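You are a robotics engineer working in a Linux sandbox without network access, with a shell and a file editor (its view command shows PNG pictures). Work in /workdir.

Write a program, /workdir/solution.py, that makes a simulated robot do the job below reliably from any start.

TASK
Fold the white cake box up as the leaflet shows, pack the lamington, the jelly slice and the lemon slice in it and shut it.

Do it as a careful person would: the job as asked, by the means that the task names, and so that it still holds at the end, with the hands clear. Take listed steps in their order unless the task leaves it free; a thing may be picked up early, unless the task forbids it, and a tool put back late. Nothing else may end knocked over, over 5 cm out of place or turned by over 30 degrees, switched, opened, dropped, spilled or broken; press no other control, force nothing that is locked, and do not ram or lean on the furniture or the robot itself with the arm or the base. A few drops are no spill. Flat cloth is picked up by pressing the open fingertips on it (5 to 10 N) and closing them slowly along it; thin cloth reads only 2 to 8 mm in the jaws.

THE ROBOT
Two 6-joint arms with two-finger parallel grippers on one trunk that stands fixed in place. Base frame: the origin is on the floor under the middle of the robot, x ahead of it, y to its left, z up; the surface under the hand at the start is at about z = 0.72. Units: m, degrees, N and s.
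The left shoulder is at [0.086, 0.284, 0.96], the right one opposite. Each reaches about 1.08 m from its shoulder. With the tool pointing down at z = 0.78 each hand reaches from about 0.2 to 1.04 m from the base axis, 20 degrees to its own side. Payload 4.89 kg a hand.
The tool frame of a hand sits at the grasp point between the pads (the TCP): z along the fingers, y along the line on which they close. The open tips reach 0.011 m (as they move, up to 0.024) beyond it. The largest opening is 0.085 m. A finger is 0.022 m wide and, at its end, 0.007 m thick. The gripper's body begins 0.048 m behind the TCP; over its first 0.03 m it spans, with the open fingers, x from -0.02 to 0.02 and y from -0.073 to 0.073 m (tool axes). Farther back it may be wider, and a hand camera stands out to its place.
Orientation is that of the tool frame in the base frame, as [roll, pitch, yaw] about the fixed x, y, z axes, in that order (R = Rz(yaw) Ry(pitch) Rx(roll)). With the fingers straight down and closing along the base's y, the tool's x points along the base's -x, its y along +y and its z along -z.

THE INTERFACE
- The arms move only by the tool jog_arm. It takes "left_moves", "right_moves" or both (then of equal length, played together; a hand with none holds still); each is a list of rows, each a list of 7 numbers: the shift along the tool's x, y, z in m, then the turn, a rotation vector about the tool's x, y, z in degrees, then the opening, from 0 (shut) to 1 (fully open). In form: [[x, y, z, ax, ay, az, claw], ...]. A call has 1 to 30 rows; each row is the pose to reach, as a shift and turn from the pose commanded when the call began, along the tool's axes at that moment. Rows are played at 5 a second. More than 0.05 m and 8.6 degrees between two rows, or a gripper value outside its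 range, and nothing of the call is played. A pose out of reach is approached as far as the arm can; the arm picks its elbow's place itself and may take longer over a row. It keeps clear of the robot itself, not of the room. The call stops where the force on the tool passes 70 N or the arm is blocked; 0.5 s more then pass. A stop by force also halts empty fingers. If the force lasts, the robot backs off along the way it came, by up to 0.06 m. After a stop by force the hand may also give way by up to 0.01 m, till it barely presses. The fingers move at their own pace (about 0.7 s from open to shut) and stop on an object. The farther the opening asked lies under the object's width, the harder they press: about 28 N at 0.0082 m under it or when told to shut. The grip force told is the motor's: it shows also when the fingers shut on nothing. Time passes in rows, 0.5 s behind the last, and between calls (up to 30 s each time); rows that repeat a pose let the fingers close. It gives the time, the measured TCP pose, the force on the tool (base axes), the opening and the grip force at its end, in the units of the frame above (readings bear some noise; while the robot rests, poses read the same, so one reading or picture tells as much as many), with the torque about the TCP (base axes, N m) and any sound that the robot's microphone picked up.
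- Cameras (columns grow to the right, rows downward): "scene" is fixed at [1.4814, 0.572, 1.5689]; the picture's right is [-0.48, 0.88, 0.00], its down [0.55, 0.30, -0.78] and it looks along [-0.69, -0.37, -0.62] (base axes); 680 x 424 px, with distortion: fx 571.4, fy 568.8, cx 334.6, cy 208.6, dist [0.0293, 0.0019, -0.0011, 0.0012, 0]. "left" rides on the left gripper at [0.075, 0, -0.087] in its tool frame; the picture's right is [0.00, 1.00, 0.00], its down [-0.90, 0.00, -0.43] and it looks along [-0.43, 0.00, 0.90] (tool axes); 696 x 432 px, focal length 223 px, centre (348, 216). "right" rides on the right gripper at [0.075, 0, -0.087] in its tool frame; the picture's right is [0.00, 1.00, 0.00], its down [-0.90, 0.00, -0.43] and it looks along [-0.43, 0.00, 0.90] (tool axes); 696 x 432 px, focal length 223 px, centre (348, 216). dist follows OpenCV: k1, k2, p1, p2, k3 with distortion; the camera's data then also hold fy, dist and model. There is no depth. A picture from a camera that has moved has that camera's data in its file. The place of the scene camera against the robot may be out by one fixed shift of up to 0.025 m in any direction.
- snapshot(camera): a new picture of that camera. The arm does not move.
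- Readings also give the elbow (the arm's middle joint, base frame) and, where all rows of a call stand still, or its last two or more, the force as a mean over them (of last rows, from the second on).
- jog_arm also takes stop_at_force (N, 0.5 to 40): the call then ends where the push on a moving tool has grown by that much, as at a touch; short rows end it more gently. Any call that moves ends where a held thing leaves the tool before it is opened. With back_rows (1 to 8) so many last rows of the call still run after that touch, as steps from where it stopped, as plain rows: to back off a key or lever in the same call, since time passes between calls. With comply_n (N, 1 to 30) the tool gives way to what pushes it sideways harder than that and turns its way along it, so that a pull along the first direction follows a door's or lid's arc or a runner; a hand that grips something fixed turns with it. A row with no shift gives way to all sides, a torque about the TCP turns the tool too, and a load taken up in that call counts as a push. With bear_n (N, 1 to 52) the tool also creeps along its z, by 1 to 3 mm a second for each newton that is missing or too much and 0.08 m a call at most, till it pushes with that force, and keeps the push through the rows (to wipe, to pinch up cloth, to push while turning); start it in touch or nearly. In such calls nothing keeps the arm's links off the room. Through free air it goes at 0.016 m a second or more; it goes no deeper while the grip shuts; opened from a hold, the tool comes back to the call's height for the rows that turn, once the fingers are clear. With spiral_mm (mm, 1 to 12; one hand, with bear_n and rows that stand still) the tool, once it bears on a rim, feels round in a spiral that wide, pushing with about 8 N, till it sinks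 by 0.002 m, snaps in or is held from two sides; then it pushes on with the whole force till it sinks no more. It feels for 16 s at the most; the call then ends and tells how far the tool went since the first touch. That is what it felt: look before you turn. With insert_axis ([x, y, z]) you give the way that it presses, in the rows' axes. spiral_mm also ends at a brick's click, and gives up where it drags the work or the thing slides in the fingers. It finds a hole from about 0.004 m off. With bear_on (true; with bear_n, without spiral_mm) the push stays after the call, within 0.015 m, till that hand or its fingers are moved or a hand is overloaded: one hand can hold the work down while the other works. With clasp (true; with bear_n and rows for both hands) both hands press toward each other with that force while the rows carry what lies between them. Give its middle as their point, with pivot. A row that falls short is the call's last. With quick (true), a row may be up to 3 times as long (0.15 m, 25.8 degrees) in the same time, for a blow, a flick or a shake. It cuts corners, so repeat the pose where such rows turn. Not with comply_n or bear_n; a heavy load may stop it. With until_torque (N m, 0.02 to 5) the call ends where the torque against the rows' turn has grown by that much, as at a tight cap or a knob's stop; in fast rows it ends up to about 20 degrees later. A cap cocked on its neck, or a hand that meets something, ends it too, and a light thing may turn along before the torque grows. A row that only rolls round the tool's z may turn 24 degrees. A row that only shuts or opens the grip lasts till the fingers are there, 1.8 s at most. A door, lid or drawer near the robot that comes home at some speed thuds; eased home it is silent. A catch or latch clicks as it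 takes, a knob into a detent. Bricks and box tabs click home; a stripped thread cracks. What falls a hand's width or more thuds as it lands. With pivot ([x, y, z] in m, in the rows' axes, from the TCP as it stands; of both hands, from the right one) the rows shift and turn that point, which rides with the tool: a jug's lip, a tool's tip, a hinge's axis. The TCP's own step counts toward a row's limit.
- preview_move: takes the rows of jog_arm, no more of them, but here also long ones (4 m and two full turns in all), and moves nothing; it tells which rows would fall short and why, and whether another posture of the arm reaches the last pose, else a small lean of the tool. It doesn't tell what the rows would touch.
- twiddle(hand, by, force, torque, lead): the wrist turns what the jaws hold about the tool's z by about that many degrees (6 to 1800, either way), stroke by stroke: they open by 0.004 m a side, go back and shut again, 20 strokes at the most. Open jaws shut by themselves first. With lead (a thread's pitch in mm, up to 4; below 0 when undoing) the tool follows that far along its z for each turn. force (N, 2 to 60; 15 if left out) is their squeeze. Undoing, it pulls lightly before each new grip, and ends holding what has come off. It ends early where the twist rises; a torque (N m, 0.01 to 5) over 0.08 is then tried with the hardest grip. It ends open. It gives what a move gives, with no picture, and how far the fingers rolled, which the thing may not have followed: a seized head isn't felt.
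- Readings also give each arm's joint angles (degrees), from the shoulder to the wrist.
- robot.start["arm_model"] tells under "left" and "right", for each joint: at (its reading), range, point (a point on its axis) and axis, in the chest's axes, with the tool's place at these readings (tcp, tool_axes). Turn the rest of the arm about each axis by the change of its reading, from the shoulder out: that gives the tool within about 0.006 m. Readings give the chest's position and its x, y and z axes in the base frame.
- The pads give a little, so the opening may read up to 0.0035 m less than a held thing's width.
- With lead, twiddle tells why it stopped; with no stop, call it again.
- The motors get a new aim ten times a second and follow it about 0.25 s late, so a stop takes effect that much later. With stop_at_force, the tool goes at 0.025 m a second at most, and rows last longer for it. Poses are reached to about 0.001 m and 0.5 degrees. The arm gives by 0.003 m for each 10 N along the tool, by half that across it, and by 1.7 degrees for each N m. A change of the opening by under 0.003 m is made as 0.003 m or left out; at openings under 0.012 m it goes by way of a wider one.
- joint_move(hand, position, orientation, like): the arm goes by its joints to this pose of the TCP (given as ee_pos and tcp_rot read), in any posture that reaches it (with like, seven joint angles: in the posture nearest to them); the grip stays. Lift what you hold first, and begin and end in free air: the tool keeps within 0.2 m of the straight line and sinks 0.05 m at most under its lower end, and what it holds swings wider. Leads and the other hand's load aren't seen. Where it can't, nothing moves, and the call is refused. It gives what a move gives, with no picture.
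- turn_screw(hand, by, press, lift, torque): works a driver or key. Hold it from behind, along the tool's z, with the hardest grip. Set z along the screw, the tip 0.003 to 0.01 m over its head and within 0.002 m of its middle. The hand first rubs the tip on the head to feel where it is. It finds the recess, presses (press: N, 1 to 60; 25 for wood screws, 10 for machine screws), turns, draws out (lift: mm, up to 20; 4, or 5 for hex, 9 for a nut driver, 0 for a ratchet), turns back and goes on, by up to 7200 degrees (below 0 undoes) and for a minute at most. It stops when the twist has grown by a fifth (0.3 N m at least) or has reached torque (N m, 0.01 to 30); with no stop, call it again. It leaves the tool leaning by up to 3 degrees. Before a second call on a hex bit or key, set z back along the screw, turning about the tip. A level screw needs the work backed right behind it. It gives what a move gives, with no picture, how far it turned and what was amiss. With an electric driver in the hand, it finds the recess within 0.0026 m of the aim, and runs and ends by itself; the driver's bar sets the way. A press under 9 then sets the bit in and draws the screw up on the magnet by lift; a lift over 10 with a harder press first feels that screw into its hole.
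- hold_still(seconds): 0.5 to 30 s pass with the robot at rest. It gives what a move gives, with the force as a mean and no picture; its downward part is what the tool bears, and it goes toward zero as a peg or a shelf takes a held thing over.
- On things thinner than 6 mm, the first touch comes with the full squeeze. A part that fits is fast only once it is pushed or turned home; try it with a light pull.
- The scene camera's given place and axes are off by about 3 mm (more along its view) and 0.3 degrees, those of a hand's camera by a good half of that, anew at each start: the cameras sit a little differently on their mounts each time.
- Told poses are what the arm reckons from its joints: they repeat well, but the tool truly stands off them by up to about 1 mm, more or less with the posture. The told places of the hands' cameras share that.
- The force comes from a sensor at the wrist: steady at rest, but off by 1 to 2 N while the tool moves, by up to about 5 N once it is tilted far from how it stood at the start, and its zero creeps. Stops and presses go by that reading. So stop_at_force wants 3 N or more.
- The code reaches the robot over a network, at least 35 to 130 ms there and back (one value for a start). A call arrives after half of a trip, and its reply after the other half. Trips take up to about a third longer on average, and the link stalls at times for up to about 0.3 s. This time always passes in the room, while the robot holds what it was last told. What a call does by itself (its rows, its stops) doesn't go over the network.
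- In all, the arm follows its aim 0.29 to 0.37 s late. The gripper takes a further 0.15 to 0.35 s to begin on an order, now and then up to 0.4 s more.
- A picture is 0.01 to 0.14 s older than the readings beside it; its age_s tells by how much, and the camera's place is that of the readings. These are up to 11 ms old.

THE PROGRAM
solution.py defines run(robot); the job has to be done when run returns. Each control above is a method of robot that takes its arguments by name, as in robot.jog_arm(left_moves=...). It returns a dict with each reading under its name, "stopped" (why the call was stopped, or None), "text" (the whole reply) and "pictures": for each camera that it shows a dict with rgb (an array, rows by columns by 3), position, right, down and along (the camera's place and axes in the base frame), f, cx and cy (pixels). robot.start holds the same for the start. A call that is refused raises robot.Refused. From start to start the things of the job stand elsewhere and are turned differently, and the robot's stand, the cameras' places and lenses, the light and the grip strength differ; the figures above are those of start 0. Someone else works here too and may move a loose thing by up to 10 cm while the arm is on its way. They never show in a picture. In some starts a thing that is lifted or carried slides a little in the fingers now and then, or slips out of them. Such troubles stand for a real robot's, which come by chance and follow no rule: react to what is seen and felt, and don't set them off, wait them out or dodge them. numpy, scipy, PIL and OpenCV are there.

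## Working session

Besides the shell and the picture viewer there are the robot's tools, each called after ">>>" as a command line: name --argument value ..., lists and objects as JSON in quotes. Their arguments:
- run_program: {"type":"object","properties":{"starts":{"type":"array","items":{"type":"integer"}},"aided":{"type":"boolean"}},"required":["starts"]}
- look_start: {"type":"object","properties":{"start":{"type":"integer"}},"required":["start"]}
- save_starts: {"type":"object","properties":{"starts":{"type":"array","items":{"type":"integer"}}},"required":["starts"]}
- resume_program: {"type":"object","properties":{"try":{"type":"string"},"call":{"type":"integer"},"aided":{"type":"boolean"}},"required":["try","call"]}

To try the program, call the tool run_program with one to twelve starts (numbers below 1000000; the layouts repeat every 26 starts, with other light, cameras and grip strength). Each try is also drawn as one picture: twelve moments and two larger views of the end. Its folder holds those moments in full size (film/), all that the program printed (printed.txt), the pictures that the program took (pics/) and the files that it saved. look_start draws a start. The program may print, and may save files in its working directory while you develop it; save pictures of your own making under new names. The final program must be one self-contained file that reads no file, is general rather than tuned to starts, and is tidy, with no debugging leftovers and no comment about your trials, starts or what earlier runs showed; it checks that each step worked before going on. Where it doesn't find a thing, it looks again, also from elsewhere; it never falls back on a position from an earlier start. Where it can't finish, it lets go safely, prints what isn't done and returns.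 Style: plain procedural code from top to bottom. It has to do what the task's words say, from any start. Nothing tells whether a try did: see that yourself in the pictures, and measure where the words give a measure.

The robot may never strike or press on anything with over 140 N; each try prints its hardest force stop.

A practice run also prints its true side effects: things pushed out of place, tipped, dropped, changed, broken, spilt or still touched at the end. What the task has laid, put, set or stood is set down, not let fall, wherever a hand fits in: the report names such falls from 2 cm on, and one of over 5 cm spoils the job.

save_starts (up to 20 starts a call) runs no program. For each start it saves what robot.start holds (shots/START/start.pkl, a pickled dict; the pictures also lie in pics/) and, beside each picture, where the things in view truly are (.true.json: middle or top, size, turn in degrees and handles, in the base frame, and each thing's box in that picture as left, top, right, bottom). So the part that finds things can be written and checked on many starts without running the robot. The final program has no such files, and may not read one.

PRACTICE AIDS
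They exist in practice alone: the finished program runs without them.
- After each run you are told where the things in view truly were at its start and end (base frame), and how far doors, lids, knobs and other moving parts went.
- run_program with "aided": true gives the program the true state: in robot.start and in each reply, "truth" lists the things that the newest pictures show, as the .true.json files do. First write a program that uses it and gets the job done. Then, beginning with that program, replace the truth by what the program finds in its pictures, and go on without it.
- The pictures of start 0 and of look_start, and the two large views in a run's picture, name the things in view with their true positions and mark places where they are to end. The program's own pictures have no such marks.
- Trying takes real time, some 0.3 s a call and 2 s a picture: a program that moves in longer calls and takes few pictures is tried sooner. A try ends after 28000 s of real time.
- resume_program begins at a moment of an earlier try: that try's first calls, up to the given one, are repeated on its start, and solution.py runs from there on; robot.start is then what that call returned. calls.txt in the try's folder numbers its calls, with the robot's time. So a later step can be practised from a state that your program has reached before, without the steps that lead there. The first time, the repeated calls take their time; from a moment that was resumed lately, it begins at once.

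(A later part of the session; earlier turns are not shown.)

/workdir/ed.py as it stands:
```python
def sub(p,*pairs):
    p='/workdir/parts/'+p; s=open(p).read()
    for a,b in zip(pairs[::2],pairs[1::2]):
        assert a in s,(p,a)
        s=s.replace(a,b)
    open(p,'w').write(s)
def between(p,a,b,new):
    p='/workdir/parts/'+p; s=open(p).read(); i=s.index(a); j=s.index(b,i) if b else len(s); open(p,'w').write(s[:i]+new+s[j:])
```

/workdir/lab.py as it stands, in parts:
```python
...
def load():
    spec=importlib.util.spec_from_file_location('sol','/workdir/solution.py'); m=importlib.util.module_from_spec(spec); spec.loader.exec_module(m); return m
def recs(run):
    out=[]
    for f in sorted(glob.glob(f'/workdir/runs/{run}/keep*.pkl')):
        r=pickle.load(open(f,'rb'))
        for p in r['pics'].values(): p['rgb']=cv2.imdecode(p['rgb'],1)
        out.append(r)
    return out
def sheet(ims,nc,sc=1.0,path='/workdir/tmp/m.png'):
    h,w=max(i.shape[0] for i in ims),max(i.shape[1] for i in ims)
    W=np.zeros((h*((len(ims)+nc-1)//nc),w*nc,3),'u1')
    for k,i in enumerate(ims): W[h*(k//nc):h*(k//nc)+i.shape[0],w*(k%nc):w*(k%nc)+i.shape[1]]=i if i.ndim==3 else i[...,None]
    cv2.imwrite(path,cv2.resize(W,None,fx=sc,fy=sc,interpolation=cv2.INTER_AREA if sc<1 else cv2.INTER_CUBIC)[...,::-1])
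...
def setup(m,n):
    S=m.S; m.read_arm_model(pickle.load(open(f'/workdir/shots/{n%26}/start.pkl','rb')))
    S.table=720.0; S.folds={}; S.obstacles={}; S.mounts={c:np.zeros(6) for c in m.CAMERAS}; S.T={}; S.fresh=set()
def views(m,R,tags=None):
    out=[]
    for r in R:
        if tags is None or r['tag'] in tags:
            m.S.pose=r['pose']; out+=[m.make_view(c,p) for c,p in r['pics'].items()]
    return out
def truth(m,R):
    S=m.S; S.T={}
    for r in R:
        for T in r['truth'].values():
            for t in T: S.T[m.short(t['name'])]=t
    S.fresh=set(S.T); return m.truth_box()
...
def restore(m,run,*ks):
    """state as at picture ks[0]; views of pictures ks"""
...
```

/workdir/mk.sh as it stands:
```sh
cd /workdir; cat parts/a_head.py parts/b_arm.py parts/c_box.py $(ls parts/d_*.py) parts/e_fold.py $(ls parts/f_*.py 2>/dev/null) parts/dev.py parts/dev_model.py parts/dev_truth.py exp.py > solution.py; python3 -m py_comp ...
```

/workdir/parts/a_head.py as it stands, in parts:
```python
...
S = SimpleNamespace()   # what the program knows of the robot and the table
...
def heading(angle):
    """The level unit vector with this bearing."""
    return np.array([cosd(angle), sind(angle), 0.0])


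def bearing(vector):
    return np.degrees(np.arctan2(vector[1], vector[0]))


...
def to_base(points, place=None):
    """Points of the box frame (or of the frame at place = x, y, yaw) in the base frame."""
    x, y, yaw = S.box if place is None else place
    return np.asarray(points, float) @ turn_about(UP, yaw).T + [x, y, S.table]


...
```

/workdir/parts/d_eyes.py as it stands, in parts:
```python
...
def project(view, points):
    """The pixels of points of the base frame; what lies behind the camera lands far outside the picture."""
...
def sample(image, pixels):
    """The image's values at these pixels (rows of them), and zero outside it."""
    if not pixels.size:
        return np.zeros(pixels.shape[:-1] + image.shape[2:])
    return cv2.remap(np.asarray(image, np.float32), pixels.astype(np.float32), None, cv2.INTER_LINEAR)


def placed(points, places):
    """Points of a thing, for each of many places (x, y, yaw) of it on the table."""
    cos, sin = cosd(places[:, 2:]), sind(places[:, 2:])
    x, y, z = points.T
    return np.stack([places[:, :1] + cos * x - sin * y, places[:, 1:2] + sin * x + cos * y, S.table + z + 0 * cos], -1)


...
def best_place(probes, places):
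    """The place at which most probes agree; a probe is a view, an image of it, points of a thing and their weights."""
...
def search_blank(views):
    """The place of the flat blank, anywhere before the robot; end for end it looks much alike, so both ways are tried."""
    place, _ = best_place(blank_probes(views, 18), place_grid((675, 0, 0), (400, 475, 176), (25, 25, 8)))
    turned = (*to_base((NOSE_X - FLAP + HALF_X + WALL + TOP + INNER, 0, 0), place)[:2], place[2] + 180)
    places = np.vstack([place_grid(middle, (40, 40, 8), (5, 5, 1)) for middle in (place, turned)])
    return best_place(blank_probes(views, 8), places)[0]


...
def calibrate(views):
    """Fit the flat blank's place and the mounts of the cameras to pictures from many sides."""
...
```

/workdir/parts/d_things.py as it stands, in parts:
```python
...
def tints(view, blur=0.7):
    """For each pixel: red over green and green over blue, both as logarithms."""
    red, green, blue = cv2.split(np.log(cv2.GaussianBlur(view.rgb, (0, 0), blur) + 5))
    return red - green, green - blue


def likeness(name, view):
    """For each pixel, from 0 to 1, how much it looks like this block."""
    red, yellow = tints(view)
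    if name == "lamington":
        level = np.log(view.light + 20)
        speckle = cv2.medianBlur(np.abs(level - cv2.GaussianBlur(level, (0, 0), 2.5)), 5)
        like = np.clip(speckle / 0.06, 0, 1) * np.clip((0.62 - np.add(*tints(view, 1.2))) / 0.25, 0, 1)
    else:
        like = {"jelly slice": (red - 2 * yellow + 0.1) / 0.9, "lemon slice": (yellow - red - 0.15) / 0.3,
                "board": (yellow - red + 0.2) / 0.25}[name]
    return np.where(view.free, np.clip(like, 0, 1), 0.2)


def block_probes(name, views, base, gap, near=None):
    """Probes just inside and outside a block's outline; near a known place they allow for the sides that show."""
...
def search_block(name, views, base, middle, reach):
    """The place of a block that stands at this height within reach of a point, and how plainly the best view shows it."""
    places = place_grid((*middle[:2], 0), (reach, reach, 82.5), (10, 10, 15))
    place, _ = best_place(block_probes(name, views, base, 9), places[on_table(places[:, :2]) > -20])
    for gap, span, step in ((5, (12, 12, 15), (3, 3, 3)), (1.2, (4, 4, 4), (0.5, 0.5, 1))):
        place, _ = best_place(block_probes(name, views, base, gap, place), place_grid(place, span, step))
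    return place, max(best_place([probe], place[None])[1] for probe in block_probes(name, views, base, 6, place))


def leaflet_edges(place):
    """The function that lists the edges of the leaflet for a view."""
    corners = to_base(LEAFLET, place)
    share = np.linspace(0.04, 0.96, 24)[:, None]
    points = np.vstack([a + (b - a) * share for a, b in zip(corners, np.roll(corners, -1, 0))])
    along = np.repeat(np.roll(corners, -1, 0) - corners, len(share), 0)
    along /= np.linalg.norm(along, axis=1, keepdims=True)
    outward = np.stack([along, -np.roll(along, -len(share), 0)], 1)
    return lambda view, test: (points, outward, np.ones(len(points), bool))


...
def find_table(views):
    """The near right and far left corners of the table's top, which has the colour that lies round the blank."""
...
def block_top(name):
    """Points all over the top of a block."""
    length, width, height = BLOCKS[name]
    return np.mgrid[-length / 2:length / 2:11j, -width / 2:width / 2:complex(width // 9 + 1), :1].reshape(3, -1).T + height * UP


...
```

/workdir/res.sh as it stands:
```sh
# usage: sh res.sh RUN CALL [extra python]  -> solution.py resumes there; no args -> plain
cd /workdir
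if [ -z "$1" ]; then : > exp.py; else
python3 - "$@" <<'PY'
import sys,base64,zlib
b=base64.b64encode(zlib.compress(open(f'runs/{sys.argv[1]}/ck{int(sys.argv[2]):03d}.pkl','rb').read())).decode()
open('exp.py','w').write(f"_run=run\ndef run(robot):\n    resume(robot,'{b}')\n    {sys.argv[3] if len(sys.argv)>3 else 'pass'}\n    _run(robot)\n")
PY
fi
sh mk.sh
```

```bash
cd /workdir && ls runs | tr '\n' ' '; ls shots | tr '\n' ' '; ls shots/3 shots/3/pics; python3 -c "
import json;d=json.load(open('shots/3/pics/000_scene.true.json'));print(str(d)[:1500])"
```

```text
003_start0 004_start0 005_start0 006_start0 007_start0 008_start0 009_start0 010_start0 011_start0 012_start0 013_start0 014_start0 015_start0 016_start0 017_start0 018_start0 019_start0 020_start0 021_start0 022_start0 023_start0 024_start0 025_start0 026_start0 027_start0 028_start0 029_start0 030_start0 031_start0 032_start0 033_start0 034_start0 034_start1 034_start11 034_start13 034_start15 034_start21 034_start22 034_start3 034_start4 034_start7 034_start8 034_start9 035_start0 036_start0 037_start0 038_start0 039_start22 039_start4 039_start9 040_start4 041_start28 041_start30 041_start35 041_start44 042_start30 0 1 10 11 12 13 14 15 16 18 19 2 20 21 22 23 24 25 3 4 5 6 7 8 9 shots/3:
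pics
start.pkl

shots/3/pics:
000_left.json
000_left.png
000_left.true.json
000_right.json
000_right.png
000_right.true.json
000_scene.json
000_scene.png
000_scene.true.json
{'time_s': 0.0, 'things': [{'name': 'white cake box', 'centre': [0.667, 0.008, 0.721], 'size': [0.163, 0.173, 0.003], 'yaw': 47.0, 'tilt': 0, 'foot_top_z': [0.72, 0.723], 'box': [296, 216, 385, 270]}, {'name': 'lamington', 'centre': [1.04, -0.093, 0.743], 'size': [0.07, 0.038, 0.026], 'yaw': 11.0, 'tilt': 0, 'foot_top_z': [0.73, 0.756], 'box': [189, 301, 223, 336]}, {'name': 'white cake box inside', 'top': [0.666, 0.009, 0.723], 'size': [0.136, 0.136], 'yaw': 47.0}, {'name': 'jelly slice', 'centre': [1.031, -0.019, 0.742], 'size': [0.07, 0.038, 0.025], 'yaw': 4.0, 'tilt': 0, 'foot_top_z': [0.73, 0.755], 'box': [221, 310, 258, 348]}, {'name': 'lemon slice', 'centre': [1.023, 0.056, 0.742], 'size': [0.07, 0.038, 0.023], 'yaw': 9.0, 'tilt': 0, 'foot_top_z': [0.73, 0.753], 'box': [256, 321, 290, 360]}, {'name': 'white cake box right lid wing', 'centre': [0.57, 0.232, 0.721], 'handles': [[0.572, 0.253, 0.721]], 'moves': 'turns', 'axis': [0.73, -0.68, 0.0], 'pivot': [0.558, 0.215, 0.721], 'now': 0.0, 'shut_open': [90.0, 0.0], 'box': [408, 236, 466, 256]}, {'name': 'white cake box lid', 'centre': [0.505, 0.159, 0.721], 'moves': 'turns', 'axis': [0.68, 0.73, 0.0], 'pivot': [0.565, 0.103, 0.721], 'now': 0.0, 'shut_open': [90.0, 0.0], 'box': [381, 202, 466, 249]}, {'name': 'white cake box right back ear', 'centre': [0.658, 0.163, 0.721], 'handles': [[0.639, 0.176, 0.721]], 'moves': 'turns', 'axis': [0.68, 0.73, 0.0], 'pivot': [0.68, 0.144, 0.721], 'now': 0.0, 'shut_open': [90.0, 0.0], 
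```

```bash
cd /workdir
cat > tmp/ds.py <<'E'
import sys; sys.path.insert(0,'/workdir'); import lab,numpy as np,glob,pickle,cv2,os
m=lab.load(); S=m.S; out=[]
for run in ['039_start22','039_start4','039_start9','040_start4','041_start28','041_start30','041_start35','041_start44']+sys.argv[1:]:
    for f in sorted(glob.glob(f'/workdir/runs/{run}/keep*.pkl')):
        k=int(f[-7:-4]); r=pickle.load(open(f,'rb'))
        names={t['name'] for T in r['truth'].values() for t in T}
        if not names&set(m.CAKES): continue
        V=lab.restore(m,run,k)[0]
        red,yel=m.tints(V)
        wh=(V.white>0)&(V.rgb[...,1]>0.7*np.percentile(V.rgb[...,1][V.free],98))
        cast=(np.median(red[wh]),np.median(yel[wh])) if wh.sum()>200 else (np.nan,np.nan)
        for n in m.CAKES:
            if n not in names: continue
            t=S.T[n]; pl=(*(1000*np.array(t['centre'][:2])),t['yaw']); g=m.block_top(n)*[0.8,0.6,1]+(1000*t['foot_top_z'][0]-720)*m.UP
            P=m.to_base(g,pl); px=m.project(V,P); ok=m.sample(V.free,px[None])[0]>0.99
            if ok.mean()<0.9: continue
            d=np.linalg.norm(P.mean(0)-V.position)
            L=m.sample(m.likeness(n,V),px[None])[0]
            out.append((run,k,V.camera,n,d,t['foot_top_z'][0],np.median(m.sample(red,px[None])),np.median(m.sample(yel,px[None])),*cast,L.mean(),np.median(m.sample(V.rgb,px[None])[0],0)))
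pickle.dump(out,open('/workdir/tmp/ds.pkl','wb'))
for n in m.CAKES:
    o=sorted([x for x in out if x[3]==n and x[2]!='scene' and x[4]<330],key=lambda x:x[10]); print(n,len(o))
    for x in o[:9]+o[len(o)//2::12]: print('  ',x[0],x[1],x[2],'d %.0f z %.3f red %.2f yel %.2f cast %.2f %.2f L %.2f'%x[4:11],x[11])
E
OMP_NUM_THREADS=1 timeout 550 python3 tmp/ds.py
```

```text
lamington 41
   041_start28 94 right d 232 z 0.723 red 0.06 yel 0.06 cast 0.06 0.06 L 0.35 [149.7 140.4 132.6]
   041_start28 95 right d 232 z 0.723 red 0.06 yel 0.06 cast 0.06 0.06 L 0.35 [157.2 147.4 138.1]
   039_start22 80 right d 257 z 0.723 red 0.07 yel 0.08 cast 0.07 0.08 L 0.37 [158.5 147.  135.5]
   041_start30 87 right d 262 z 0.723 red 0.02 yel 0.06 cast 0.01 0.05 L 0.42 [176.8 173.3 163.5]
   041_start28 87 left d 165 z 0.723 red 0.24 yel 0.15 cast 0.08 0.08 L 0.82 [58.8 44.  36.1]
   041_start28 81 left d 164 z 0.723 red 0.25 yel 0.15 cast 0.08 0.08 L 0.84 [60.3 46.5 39.5]
   041_start28 75 left d 164 z 0.723 red 0.24 yel 0.15 cast 0.08 0.08 L 0.85 [60.6 46.3 38.2]
   039_start22 75 right d 166 z 0.723 red 0.24 yel 0.15 cast 0.08 0.09 L 0.86 [79.3 63.4 54.2]
   039_start22 68 right d 230 z 0.723 red 0.21 yel 0.16 cast 0.09 0.11 L 0.89 [71.5 56.9 47.4]
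   041_start28 76 left d 314 z 0.723 red 0.20 yel 0.14 cast 0.09 0.10 L 0.96 [74.7 59.5 50.8]
   041_start30 75 left d 206 z 0.730 red 0.19 yel 0.11 cast 0.14 0.10 L 0.99 [104.5  86.7  77.5]
jelly slice 47
   041_start30 87 right d 232 z 0.723 red 0.01 yel 0.06 cast 0.01 0.05 L 0.01 [172.8 171.1 161.2]
   039_start22 80 right d 268 z 0.723 red 0.08 yel 0.08 cast 0.07 0.08 L 0.03 [160.2 148.7 136.7]
   041_start28 94 right d 242 z 0.723 red 0.04 yel 0.04 cast 0.06 0.06 L 0.09 [156.1 149.2 143.8]
   041_start28 95 right d 242 z 0.723 red 0.05 yel 0.03 cast 0.06 0.06 L 0.10 [163.3 155.7 150.6]
   041_start28 50 left d 253 z 0.730 red 0.35 yel 0.07 cast 0.09 0.10 L 0.38 [192.8 134.8 121.6]
   041_start28 48 left d 252 z 0.730 red 0.35 yel 0.06 cast 0.08 0.09 L 0.40 [187.2 132.7 117. ]
   041_start30 51 left d 224 z 0.730 red 0.34 yel 0.03 cast 0.06 0.07 L 0.45 [235.3 162.5 158.6]
   041_start30 19 left d 226 z 0.730 red 0.37 yel 0.05 cast 0.06 0.06 L 0.48 [236.9 159.4 149.8]
   041_start30 17 left d 224 z 0.730 red 0.37 yel 0.05 cast 0.06 0.06 L 0.48 [228.1 158.3 143.5]
   041_start28 31 left d 313 z 0.730 red 0.79 yel 0.00 cast 0.06 0.06 L 0.94 [137.9  60.   59.1]
   039_start4 32 left d 286 z 0.730 red 1.43 yel -0.14 cast 0.02 0.04 L 1.00 [150.1  32.2  38. ]
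lemon slice 161
   039_start22 80 right d 243 z 0.723 red 0.07 yel 0.08 cast 0.07 0.08 L 0.00 [151.1 140.3 129. ]
   041_start28 94 right d 269 z 0.723 red 0.05 yel 0.04 cast 0.06 0.06 L 0.00 [157.2 148.1 142.3]
   041_start28 95 right d 269 z 0.723 red 0.05 yel 0.04 cast 0.06 0.06 L 0.00 [162.2 154.5 147.9]
   041_start30 87 right d 246 z 0.723 red 0.01 yel 0.06 cast 0.01 0.05 L 0.00 [172.8 171.  161.2]
   041_start35 144 left d 318 z 0.730 red 0.00 yel 0.22 cast 0.10 0.24 L 0.25 [254.4 254.5 202.1]
   041_start35 118 left d 317 z 0.730 red 0.00 yel 0.23 cast 0.10 0.24 L 0.27 [254.2 254.2 201.4]
   041_start35 134 left d 310 z 0.730 red -0.00 yel 0.24 cast 0.13 0.30 L 0.32 [254.3 254.3 197.5]
   041_start35 93 left d 309 z 0.730 red -0.01 yel 0.24 cast 0.12 0.25 L 0.33 [245.9 247.1 194. ]
   041_start35 85 left d 308 z 0.730 red -0.01 yel 0.24 cast 0.12 0.25 L 0.33 [242.8 244.9 192. ]
   041_start35 142 left d 205 z 0.730 red -0.00 yel 0.30 cast 0.14 0.31 L 0.53 [253.5 254.1 186.2]
   041_start35 100 left d 206 z 0.730 red -0.00 yel 0.31 cast 0.15 0.31 L 0.57 [242.5 244.1 178.1]
   041_start35 188 left d 205 z 0.730 red -0.01 yel 0.31 cast 0.15 0.31 L 0.57 [238.7 239.8 175.1]
   039_start4 13 right d 310 z 0.730 red 0.08 yel 0.70 cast -0.02 -0.01 L 0.98 [170.7 157.8  76. ]
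   041_start28 31 left d 283 z 0.730 red 0.16 yel 0.76 cast 0.06 0.06 L 1.00 [161.  136.4  60.9]
   041_start30 17 left d 207 z 0.730 red 0.12 yel 0.68 cast 0.06 0.06 L 1.00 [212.1 188.2  92.6]
   041_start44 48 right d 265 z 0.730 red 0.12 yel 0.70 cast -0.02 0.02 L 1.00 [156.5 138.   65.6]
```

```bash
cd /workdir && cat > tmp/ds2.py <<'E'
import sys; sys.path.insert(0,'/workdir'); import lab,numpy as np,glob,pickle,cv2,os
m=lab.load(); S=m.S
D=pickle.load(open('tmp/ds.pkl','rb')); seen=set(); rows=[]
for x in D:
    run,k=x[:2]
    if (run,k) in seen or x[5]<0.729: continue
    seen.add((run,k)); V=lab.restore(m,run,k)[0]
    if not hasattr(S,'blocks') or k<16: continue
    red,yel=m.tints(V); bp=S.blocks['board'][0]
    def at(P):
        px=m.project(V,P); ok=m.sample(V.free,px[None])[0]>0.99
        if ok.sum()<4: return np.nan,np.nan
        return np.median(m.sample(red,px[None])[0][ok]),np.median(m.sample(yel,px[None])[0][ok])
    ring=lambda a,b,z:np.array([(sx*a,sy*b,z) for sx in(-1,1) for sy in np.linspace(-1,1,9)])
    rows.append((run,k,V.camera,*at(m.to_base(ring(46,112,10),bp)),*at(m.to_base(ring(75,130,0),bp)),*x[8:10]))
pickle.dump(rows,open('tmp/ds2.pkl','wb'))
for run in sorted({r[0] for r in rows}):
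    a=np.array([r[3:] for r in rows if r[0]==run and r[2]!='scene'])
    if not len(a): continue
    np.set_printoptions(precision=2)
    J=a[:,0::2]-2*a[:,1::2]; L=a[:,1::2]-a[:,0::2]
    print(run,len(a),'board,table,card tints',np.nanmedian(a,0),'| J max',np.nanmax(J,0),'| L max',np.nanmax(L,0))
    for n in m.CAKES:
        b=np.array([x[6:8] for x in D if x[0]==run and x[3]==n and x[2]!='scene' and x[4]<330 and x[10]>0.12])
        if len(b): print('     ',n,'J',np.percentile(b[:,0]-2*b[:,1],[0,50,100]),'L',np.percentile(b[:,1]-b[:,0],[0,50,100]))
E
OMP_NUM_THREADS=1 timeout 550 python3 tmp/ds2.py 2>&1 | grep -v Warn
```

```text
039_start22 11 board,table,card tints [0.23 0.3  0.49 0.24 0.08 0.09] | J max [-0.24  0.09 -0.09] | L max [ 0.11 -0.19  0.04]
      lamington J [-0.13 -0.08  0.05] L [-0.09 -0.07  0.01]
      jelly slice J [0.66 1.93 2.04] L [-1.8  -1.76 -0.73]
      lemon slice J [-1.29 -1.12 -0.9 ] L [0.43 0.52 0.58]
039_start4 23 board,table,card tints [ 0.22  0.3   0.43  0.22 -0.03 -0.02] | J max [-0.27  0.1   0.02] | L max [0.14 0.01 0.02]
      lamington J [-0.01 -0.01 -0.01] L [-0.07 -0.07 -0.07]
      jelly slice J [0.35 1.11 1.71] L [-1.57 -1.02 -0.41]
      lemon slice J [-1.32 -1.27 -1.16] L [0.54 0.59 0.62]
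039_start9 11 board,table,card tints [0.21 0.33 0.52 0.26 0.05 0.08] | J max [-0.41  0.08 -0.09] | L max [ 0.12 -0.19  0.04]
041_start28 18 board,table,card tints [0.29 0.37 0.52 0.25 0.05 0.05] | J max [-0.28  0.07 -0.03] | L max [ 0.09 -0.07  0.02]
      lamington J [-0.08 -0.05 -0.02] L [-0.11 -0.07 -0.  ]
      jelly slice J [0.21 1.15 1.73] L [-1.63 -1.16 -0.28]
      lemon slice J [-1.41 -1.35 -1.27] L [0.56 0.61 0.63]
041_start30 21 board,table,card tints [0.25 0.35 0.45 0.23 0.02 0.05] | J max [-0.26  0.05  0.19] | L max [ 0.13 -0.07  0.05]
      lamington J [-0.12 -0.08 -0.02] L [-0.08 -0.06  0.04]
      jelly slice J [0.27 1.02 2.08] L [-1.85 -1.01 -0.3 ]
      lemon slice J [-1.37 -1.26 -1.21] L [0.55 0.57 0.62]
041_start35 113 board,table,card tints [0.14 0.28 0.45 0.24 0.14 0.3 ] | J max [-0.34  0.05 -0.05] | L max [ 0.22 -0.18  0.22]
      lamington J [-0.09 -0.09 -0.02] L [-0.05 -0.04 -0.03]
      jelly slice J [1.72 1.81 2.04] L [-1.78 -1.61 -1.6 ]
      lemon slice J [-0.63 -0.53 -0.44] L [0.22 0.27 0.32]
041_start44 14 board,table,card tints [0.27 0.38 0.5  0.25 0.02 0.05] | J max [-0.42  0.08 -0.04] | L max [0.12 0.16 0.05]
      jelly slice J [0.99 1.   1.9 ] L [-1.77 -1.   -0.99]
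      lemon slice J [-1.43 -1.26 -1.25] L [0.56 0.57 0.66]
```

```bash
cd /workdir && cat > tmp/ds3.py <<'E'
import sys; sys.path.insert(0,'/workdir'); import lab,numpy as np,glob,pickle,cv2,os
m=lab.load(); S=m.S; np.set_printoptions(precision=2)
D=pickle.load(open('tmp/ds.pkl','rb')); rng=np.random.default_rng(0)
for n in sys.argv[1:] or m.CAKES:
    n=[c for c in m.CAKES if c.startswith(n)][0]
    o=[x for x in D if x[3]==n and x[2]!='scene' and x[4]<300 and x[1]>15]
    if len(o)>45: o=[x for i,x in enumerate(o) if x[0]!='041_start35' or i%4==0]
    R=[]
    for x in o:
        V=lab.restore(m,x[0],x[1]); t=S.T[n]; c=1000*np.array(t['centre'][:2]); base=round(1000*x[5]-720)
        hidden=S.folds.get('lid',0)>60
        p,s=m.search_block(n,V,base,c+rng.uniform(-20,20,2),60)
        e=np.r_[p[:2]-c,(t['yaw']-p[2]+90)%180-90]
        far=c+170*m.heading(m.bearing(V[0].position[:2]-c)+rng.uniform(-90,90))[:2]
        try: fp,fs=m.search_block(n,V,base,far,70)
        except ValueError: fs=0
        R.append((x[0],x[1],base,x[4],hidden,s,e,fs))
    good=[r for r in R if not r[4]]
    print(n,len(good),'score pct',np.percentile([r[5] for r in good],[0,10,50]),'err',np.percentile([np.hypot(*r[6][:2]) for r in good],[50,90,100]),'false',np.sort([r[7] for r in R])[-4:],'hidden',[round(float(r[5]),2) for r in R if r[4]])
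    for r in sorted(good,key=lambda r:r[5])[:5]+sorted(good,key=lambda r:-np.hypot(*r[6][:2]))[:3]: print('    ',r[0],r[1],r[2],'d %.0f score %.2f'%(r[3],r[5]),r[6])
E
sh res.sh; (OMP_NUM_THREADS=1 timeout 550 python3 tmp/ds3.py lam > tmp/o1 2>&1 &  OMP_NUM_THREADS=1 timeout 550 python3 tmp/ds3.py jel lem > tmp/o2 2>&1; wait); cat tmp/o1 tmp/o2
```

```text
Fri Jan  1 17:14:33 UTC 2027
lamington 29 score pct [0.35 0.52 0.69] err [ 2.98  4.1  19.96] false [0.41 0.41 0.61 0.66] hidden [0.34, 0.36, 0.39, 0.28]
     039_start22 75 3 d 166 score 0.35 [-0.73 -4.82  0.5 ]
     039_start22 76 3 d 208 score 0.49 [-0.6  -3.37  1.5 ]
     041_start30 83 3 d 210 score 0.51 [ 3.4   3.67 -0.5 ]
     041_start30 82 3 d 162 score 0.52 [ 1.46 -3.1  -1.5 ]
     041_start28 75 3 d 164 score 0.52 [ 2.81 -1.14  1.5 ]
     041_start30 46 10 d 264 score 0.86 [-17.79  -9.05   0.5 ]
     041_start30 83 3 d 210 score 0.51 [ 3.4   3.67 -0.5 ]
     039_start22 75 3 d 166 score 0.35 [-0.73 -4.82  0.5 ]
jelly slice 28 score pct [0.49 0.6  0.87] err [1.79 3.6  7.36] false [0.14 0.15 0.15 0.23] hidden [0.0, 0.02, 0.04, 0.04]
     041_start28 50 10 d 253 score 0.49 [-4.46  2.06 -0.5 ]
     041_start28 48 10 d 252 score 0.50 [-3.77  1.92 -0.5 ]
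     041_start30 19 10 d 226 score 0.60 [-1.15  0.23  0.5 ]
     041_start30 51 10 d 224 score 0.60 [-2.02  0.68  0.5 ]
     041_start30 17 10 d 224 score 0.61 [-1.56  0.51  0.5 ]
     041_start35 73 10 d 213 score 0.77 [ 4.09 -6.12  0.5 ]
     041_start28 50 10 d 253 score 0.49 [-4.46  2.06 -0.5 ]
     041_start28 48 10 d 252 score 0.50 [-3.77  1.92 -0.5 ]
lemon slice 46 score pct [0.4  0.56 1.  ] err [1.36 2.17 4.  ] false [0.12 0.13 0.22 0.31] hidden [0.08, 0.09, 0.07, 0.09]
     041_start35 76 10 d 220 score 0.40 [ 4.  -0.1  0.5]
     041_start35 192 10 d 205 score 0.49 [-0.56  0.81  0.5 ]
     041_start35 142 10 d 205 score 0.50 [ 0.04 -0.49  0.5 ]
     041_start35 175 10 d 204 score 0.56 [-0.86  1.11  0.5 ]
     041_start35 91 10 d 204 score 0.56 [-0.89  1.59  0.5 ]
     041_start35 76 10 d 220 score 0.40 [ 4.  -0.1  0.5]
     041_start30 78 10 d 221 score 0.88 [ 2.63  1.77 -0.5 ]
     041_start44 54 10 d 263 score 0.99 [1.32 2.02 0.5 ]
```

```bash
cd /workdir && python3 - <<'E'
from ed import *
sub('d_things.py','''        like = np.clip(speckle / 0.06, 0, 1) * np.clip((0.62 - np.add(*tints(view, 1.2))) / 0.25, 0, 1)
''','''        shade = cv2.medianBlur(view.light, 5) / np.percentile(view.light[view.free], 97)
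        like = np.clip([speckle / 0.06, (0.62 - np.add(*tints(view, 1.2))) / 0.2, (0.62 - shade) / 0.15], 0, 1).prod(0)
''',
'''    return place, max(best_place([probe], place[None])[1] for probe in block_probes(name, views, base, 6, place))
''','''    contrasts = [np.subtract(*sample(image, project(view, placed(points, place[None]))).reshape(2, -1))
                 for view, image, points, _ in block_probes(name, views, base, 6, place)]
    return place, max(np.clip(contrast / 0.35, -1, 1).mean() for contrast in contrasts)
''')
E
sh res.sh; (OMP_NUM_THREADS=1 timeout 550 python3 tmp/ds3.py lam > tmp/o1 2>&1 &  OMP_NUM_THREADS=1 timeout 550 python3 tmp/ds3.py jel lem > tmp/o2 2>&1; wait); cat tmp/o1 tmp/o2
```

```text
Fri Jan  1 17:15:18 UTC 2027
lamington 29 score pct [0.14 0.29 0.86] err [ 3.42 17.83 80.87] false [0.42 0.44 0.49 0.62] hidden [0.29, 0.17, 0.35, 0.13]
     041_start35 73 10 d 200 score 0.14 [-15.22 -11.4   70.5 ]
     039_start22 66 10 d 206 score 0.14 [ 15.98  -5.21 -49.5 ]
     039_start22 75 3 d 166 score 0.24 [-0.73 -3.82 -1.5 ]
     041_start30 75 10 d 206 score 0.31 [-73.52  33.68  86.5 ]
     041_start28 75 3 d 164 score 0.36 [ 1.81 -1.14 -0.5 ]
     041_start30 75 10 d 206 score 0.31 [-73.52  33.68  86.5 ]
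     039_start22 77 3 d 188 score 0.50 [-10.7   21.34  87.5 ]
     041_start35 73 10 d 200 score 0.14 [-15.22 -11.4   70.5 ]
jelly slice 28 score pct [0.77 0.84 1.  ] err [1.79 3.6  7.36] false [0.41 0.41 0.43 0.43] hidden [0.01, 0.05, 0.11, 0.12]
     041_start28 50 10 d 253 score 0.77 [-4.46  2.06 -0.5 ]
     041_start28 48 10 d 252 score 0.78 [-3.77  1.92 -0.5 ]
     039_start22 66 10 d 219 score 0.80 [-0.52 -0.71 -0.5 ]
     041_start35 73 10 d 213 score 0.86 [ 4.09 -6.12  0.5 ]
     041_start30 19 10 d 226 score 0.93 [-1.15  0.23  0.5 ]
     041_start35 73 10 d 213 score 0.86 [ 4.09 -6.12  0.5 ]
     041_start28 50 10 d 253 score 0.77 [-4.46  2.06 -0.5 ]
     041_start28 48 10 d 252 score 0.78 [-3.77  1.92 -0.5 ]
lemon slice 46 score pct [0.88 0.96 1.  ] err [1.36 2.17 4.  ] false [0.33 0.35 0.36 0.46] hidden [0.24, 0.26, 0.19, 0.26]
     041_start28 71 10 d 222 score 0.88 [-1.14 -0.22 -0.5 ]
     041_start30 27 10 d 252 score 0.88 [ 1.43 -1.61  0.5 ]
     041_start30 78 10 d 221 score 0.91 [ 2.63  1.77 -0.5 ]
     041_start35 76 10 d 220 score 0.91 [ 4.  -0.1  0.5]
     041_start30 25 10 d 251 score 0.92 [ 1.34 -1.47  0.5 ]
     041_start35 76 10 d 220 score 0.91 [ 4.  -0.1  0.5]
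     041_start30 78 10 d 221 score 0.91 [ 2.63  1.77 -0.5 ]
     041_start44 54 10 d 263 score 1.00 [1.32 2.02 0.5 ]
```

```bash
cd /workdir && cat > tmp/lk.py <<'E'
import sys; sys.path.insert(0,'/workdir'); import lab,numpy as np,cv2
m=lab.load(); S=m.S; n=[c for c in m.BLOCKS if c.startswith(sys.argv[1])][0]; A=[];B=[]
for a in sys.argv[2:]:
    run,k=a.split(':'); V=lab.restore(m,run,int(k))[0]; t=S.T[n]; c=1000*np.array(t['centre']); u,v=m.project(V,c[None])[0].astype(int)
    cut=lambda im:cv2.resize(cv2.getRectSubPix(im,(150,120),(float(u),float(v))),None,fx=1.7,fy=1.7,interpolation=cv2.INTER_CUBIC)
    A.append(cut(V.rgb.astype('u1'))); B.append(cut((255*m.likeness(n,V)).astype('u1')))
    print(a,np.percentile(V.light[V.free],[50,90,97]),'at',cv2.medianBlur(V.light,5)[v-3:v+4:3,u-3:u+4:3].ravel())
lab.sheet(A+B,len(A))
E
python3 tmp/lk.py lam 041_start35:73 039_start22:66 039_start22:75 041_start30:75 041_start28:75 039_start22:77
```

```text
041_start35:73 [175.1 226.6 323.5] at [314.5 355.9 349.9 376.  368.1 302.7 303.2 293.5 297.4]
039_start22:66 [128.2 180.4 237.8] at [155.3 163.4 184.1 131.2 137.2 226.1 187.1 167.7 252.8]
039_start22:75 [ 99.2 174.9 200.9] at [125.2  81.5  78.2 171.2  73.4  71.6 145.9  76.8  72.5]
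041_start30:75 [139.2 165.8 196.6] at [218.8 194.2 148.6 207.9 151.1 118.9 185.7 198.  203.8]
041_start28:75 [ 85.7 146.8 183.6] at [93.  56.9 58.  86.8 57.8 57.6 69.1 66.7 66.5]
039_start22:77 [118.  261.7 330.6] at [203.2 231.6 217.2 187.5 191.4 166.5 186.3 204.6 166.6]
```

View /workdir/tmp/m.png

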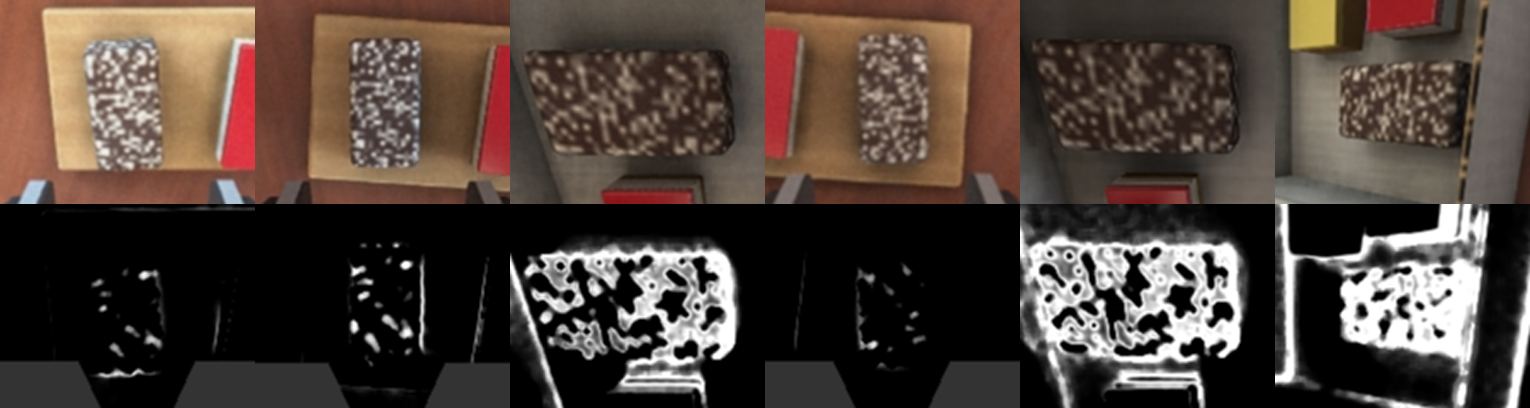

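```bash
cd /workdir && python3 - <<'E'
from ed import *
between('d_things.py','''        level = np.log(view.light + 20)''','''    else:
        like = {''','''        grain = cv2.cornerMinEigenVal(np.log(view.light + 20), 5)
        speckle = cv2.medianBlur(np.sqrt(np.maximum(grain, 0)), 5)
        like = np.clip([(speckle - 0.015) / 0.035, (0.65 - np.add(*tints(view, 2.0))) / 0.2], 0, 1).prod(0)
''')
E
sh res.sh; python3 tmp/lk.py lam 041_start35:73 039_start22:66 039_start22:75 041_start30:75 041_start28:75 039_start22:77 >/dev/null;  OMP_NUM_THREADS=1 timeout 550 python3 tmp/ds3.py lam
```

```text
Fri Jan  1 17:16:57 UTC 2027
lamington 29 score pct [0.88 0.92 1.  ] err [ 2.32  3.06 24.43] false [0.45 0.53 0.6  0.8 ] hidden [0.65, 0.47, 0.46, 0.54]
     041_start30 46 10 d 264 score 0.88 [-21.79 -11.05   0.5 ]
     039_start22 76 3 d 208 score 0.92 [-0.1  -1.37  0.5 ]
     041_start30 77 3 d 232 score 0.92 [-1.78 -0.84  5.5 ]
     041_start28 91 3 d 186 score 0.92 [-0.43 -0.44  1.5 ]
     039_start22 77 3 d 188 score 0.93 [-0.2  -0.66  3.5 ]
     041_start30 46 10 d 264 score 0.88 [-21.79 -11.05   0.5 ]
     041_start28 48 10 d 258 score 1.00 [-3.03 -1.18 -0.5 ]
     041_start28 50 10 d 259 score 1.00 [-2.88 -1.15 -0.5 ]
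```

View /workdir/tmp/m.png

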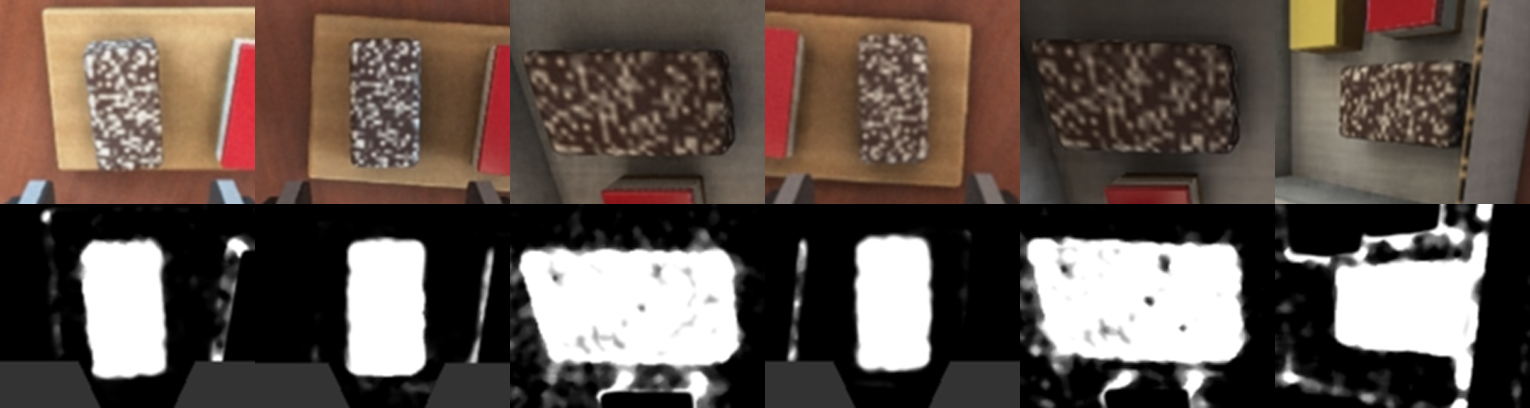

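```bash
cd /workdir && python3 - <<'E'
from ed import *
sub('d_things.py','''0.2], 0, 1).prod(0)
''','''0.2], 0, 1).prod(0)
        like = cv2.GaussianBlur(cv2.erode(like, np.ones((4, 4)), anchor=(2, 2)), (0, 0), 1.0)
'''.replace('np.ones((4, 4)), anchor=(2, 2)','np.ones((3, 3))'),
'''    return place, max(np.clip(contrast / 0.35, -1, 1).mean() for contrast in contrasts)
''','''    ample = 0.8 if name == "lamington" else 0.35     # glare washes the colours out, but not the coconut
    return place, max(np.clip(contrast / ample, -1, 1).mean() for contrast in contrasts)
''')
E
sh res.sh; OMP_NUM_THREADS=1 timeout 550 python3 tmp/ds3.py lam; python3 tmp/lk.py lam 041_start30:46 041_start28:48 041_start30:77 >/dev/null; cat tmp/sv.py
```

```text
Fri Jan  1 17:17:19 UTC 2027
lamington 29 score pct [0.7  0.86 0.97] err [ 1.86  4.54 19.96] false [0.23 0.32 0.34 0.44] hidden [0.46, 0.52, 0.51, 0.44]
     041_start30 82 3 d 162 score 0.70 [ 2.96  3.4  -0.5 ]
     041_start30 77 3 d 232 score 0.81 [ 0.72  2.16 -1.5 ]
     041_start30 79 3 d 179 score 0.85 [-0.38 -2.82  0.5 ]
     041_start30 83 3 d 210 score 0.86 [ 0.4  -2.33  0.5 ]
     041_start30 46 10 d 264 score 0.88 [-17.79  -9.05   0.5 ]
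     041_start30 46 10 d 264 score 0.88 [-17.79  -9.05   0.5 ]
     041_start28 50 10 d 259 score 1.00 [-4.38 -1.65 -0.5 ]
     041_start28 48 10 d 258 score 1.00 [-4.53 -1.18 -0.5 ]
import sys; sys.path.insert(0,'/workdir'); import lab,numpy as np
m=lab.load(); S=m.S; run=sys.argv[1]; a=int(sys.argv[2])
V=[lab.restore(m,run,k)[0] for k in range(a,a+9)]
S.box=m.search_blank(V); print(S.box, m.truth_box()); f=m.calibrate(V); print(m.share_found(f),S.box,S.mounts)
lab.sheet([lab.draw(m,v,q) for v,q in zip(V,f)],3,0.66)
```

View /workdir/tmp/m.png

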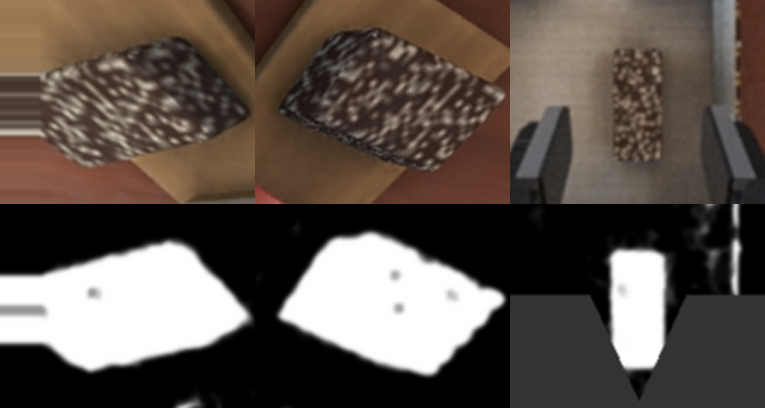

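```bash
cd /workdir && python3 - <<'E'
from ed import *
between('d_things.py','''    contrasts = [np.subtract(''','''

def leaflet_edges''','''    ample, plain = 0.8 if name == "lamington" else 0.35, 0.0     # glare washes the colours out, but not the coconut
    for view, image, points, _ in block_probes(name, views, base, 6, place):
        pixels = project(view, placed(points, place[None])).reshape(2, -1, 2)
        contrast = np.subtract(*sample(image, pixels)) * sample(view.free, pixels).min(0)
        plain = max(plain, np.clip(contrast / ample, -1, 1).mean())
    return place, plain
''')
E
sh res.sh; (OMP_NUM_THREADS=1 timeout 550 python3 tmp/ds3.py lam > tmp/o1 2>&1 &  OMP_NUM_THREADS=1 timeout 550 python3 tmp/ds3.py jel lem > tmp/o2 2>&1; wait); cat tmp/o1 tmp/o2
cat > tmp/sv2.py <<'E'
import sys; sys.path.insert(0,'/workdir'); import lab,numpy as np,glob
m=lab.load(); S=m.S; np.set_printoptions(precision=1)
for run in sys.argv[1:]:
    if run.startswith('034'):
        R=lab.recs(run); lab.setup(m,int(run.split('start')[1])); S.carrier=None; V=lab.views(m,R,('survey','parked')); lab.truth(m,R)
    else:
        V=[lab.restore(m,run,k)[0] for k in range(1,10)]; S.T=lab.rec(run,16)['T']
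    S.box=m.search_blank(V); m.calibrate(V); S.corners=m.find_table(V)
    board,plain=m.search_block('board',V,0,(750,0),450); s=f'{run} {len(V)} board {plain:.2f}'
    for n in m.CAKES:
        p,sc=m.search_block(n,V,10,board,220); t=S.T[n]; s+=f" | {sc:.2f} {np.r_[1000*np.array(t['centre'][:2])-p[:2],(t['yaw']-p[2]+90)%180-90]}"
    print(s,flush=True)
E
(OMP_NUM_THREADS=1 timeout 500 python3 tmp/sv2.py 034_start{0,1,3,4,7,8,9,11,13} > tmp/o1 2>&1 &  OMP_NUM_THREADS=1 timeout 500 python3 tmp/sv2.py 034_start{15,21,22} 039_start4 041_start{28,30,35,44} > tmp/o2 2>&1; wait); cat tmp/o1 tmp/o2
```

```text
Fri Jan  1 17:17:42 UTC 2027
lamington 29 score pct [0.55 0.81 0.96] err [ 1.86  4.54 19.96] false [0.2  0.31 0.33 0.44] hidden [0.46, 0.52, 0.51, 0.44]
     041_start30 77 3 d 232 score 0.55 [ 0.72  2.16 -1.5 ]
     041_start30 82 3 d 162 score 0.70 [ 2.96  3.4  -0.5 ]
     039_start22 68 3 d 230 score 0.74 [0.16 0.53 0.5 ]
     041_start30 46 10 d 264 score 0.83 [-17.79  -9.05   0.5 ]
     041_start30 79 3 d 179 score 0.85 [-0.38 -2.82  0.5 ]
     041_start30 46 10 d 264 score 0.83 [-17.79  -9.05   0.5 ]
     041_start28 50 10 d 259 score 1.00 [-4.38 -1.65 -0.5 ]
     041_start28 48 10 d 258 score 1.00 [-4.53 -1.18 -0.5 ]
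jelly slice 28 score pct [0.67 0.76 0.97] err [1.79 3.6  7.36] false [0.22 0.31 0.41 0.43] hidden [0.01, 0.12, 0.11, 0.02]
     041_start30 34 10 d 284 score 0.67 [-0.82 -1.06  0.5 ]
     041_start35 73 10 d 213 score 0.69 [ 4.09 -6.12  0.5 ]
     039_start22 66 10 d 219 score 0.75 [-0.52 -0.71 -0.5 ]
     041_start28 50 10 d 253 score 0.77 [-4.46  2.06 -0.5 ]
     041_start28 48 10 d 252 score 0.78 [-3.77  1.92 -0.5 ]
     041_start35 73 10 d 213 score 0.69 [ 4.09 -6.12  0.5 ]
     041_start28 50 10 d 253 score 0.77 [-4.46  2.06 -0.5 ]
     041_start28 48 10 d 252 score 0.78 [-3.77  1.92 -0.5 ]
lemon slice 46 score pct [0.75 0.82 1.  ] err [1.36 2.17 4.  ] false [0.17 0.23 0.29 0.46] hidden [0.0, 0.0, 0.0, 0.0]
     041_start30 27 10 d 252 score 0.75 [ 1.43 -1.61  0.5 ]
     041_start30 25 10 d 251 score 0.77 [ 1.34 -1.47  0.5 ]
     039_start4 25 10 d 250 score 0.79 [-1.73 -1.29  2.5 ]
     039_start4 27 10 d 250 score 0.79 [-1.51 -1.15  2.5 ]
     041_start35 76 10 d 220 score 0.81 [ 4.  -0.1  0.5]
     041_start35 76 10 d 220 score 0.81 [ 4.  -0.1  0.5]
     041_start30 78 10 d 221 score 0.83 [ 2.63  1.77 -0.5 ]
     041_start44 54 10 d 263 score 1.00 [1.32 2.02 0.5 ]
034_start0 10 board 1.00 | 1.00 [ 1.   0.5 -0.5] | 1.00 [ 0.5  0.5 -0.5] | 1.00 [-1.5  0.5 -0.5]
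034_start1 10 board 0.96 | 1.00 [ 0.5  0.  -0.5] | 1.00 [-0.5 -0.5  0.5] | 1.00 [ 0.  -1.   0.5]
034_start3 10 board 0.91 | 1.00 [ 3.   1.5 -0.5] | 1.00 [-0.5 -1.5 -0.5] | 1.00 [0.5 0.  0.5]
034_start4 10 board 0.93 | 1.00 [4.  0.  0.5] | 1.00 [0.5 0.5 0.5] | 1.00 [ 0.  -2.  -0.5]
034_start7 10 board 0.96 | 0.99 [ 5.  -2.5 -1.5] | 1.00 [ 3.  -0.5 -0.5] | 1.00 [ 3.  -1.   0.5]
034_start8 10 board 0.92 | 1.00 [ 4.  -1.5  0.5] | 1.00 [ 1.5 -2.5  0.5] | 1.00 [-1.  -1.5 -1.5]
034_start9 10 board 1.00 | 0.99 [2.5 3.  2.5] | 1.00 [0.5 1.  0.5] | 1.00 [0.  1.  1.5]
034_start11 10 board 1.00 | 0.98 [0.5 1.  0.5] | 1.00 [0.  1.  0.5] | 1.00 [ 1.5 -0.5  0.5]
034_start13 10 board 0.93 | 0.96 [ 4.  -0.5 -1.5] | 1.00 [ 0.  -1.  -0.5] | 1.00 [ 4.   0.  -3.5]
034_start15 10 board 0.95 | 1.00 [1.5 0.  0.5] | 1.00 [ 1.5  0.  -0.5] | 1.00 [ 2.5  0.  -0.5]
034_start21 10 board 1.00 | 1.00 [1.  2.5 0.5] | 1.00 [-1.   1.5 -0.5] | 1.00 [ 2.  -0.5 -0.5]
034_start22 10 board 1.00 | 1.00 [ 3.5  1.  -0.5] | 1.00 [ 1.5  0.5 -0.5] | 1.00 [-0.5 -1.5  0.5]
039_start4 9 board 0.93 | 1.00 [ 4.  -0.5  0.5] | 1.00 [0.5 0.  0.5] | 1.00 [ 0.5 -2.5 -0.5]
041_start28 9 board 1.00 | 1.00 [ 3.   1.  -1.5] | 1.00 [0.5 0.  0.5] | 1.00 [ 0.5  0.5 -2.5]
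041_start30 9 board 0.89 | 1.00 [ 2.  -1.   1.5] | 1.00 [-0.5  0.  -0.5] | 1.00 [ 0.  -2.   0.5]
041_start35 9 board 0.99 | 1.00 [3.5 2.5 3.5] | 1.00 [-0.5  0.5  0.5] | 1.00 [ 2.  -0.5  0.5]
041_start44 9 board 0.99 | 0.97 [ 1.   2.  -1.5] | 1.00 [0.5 1.5 0.5] | 1.00 [ 0.5  1.5 -0.5]
```

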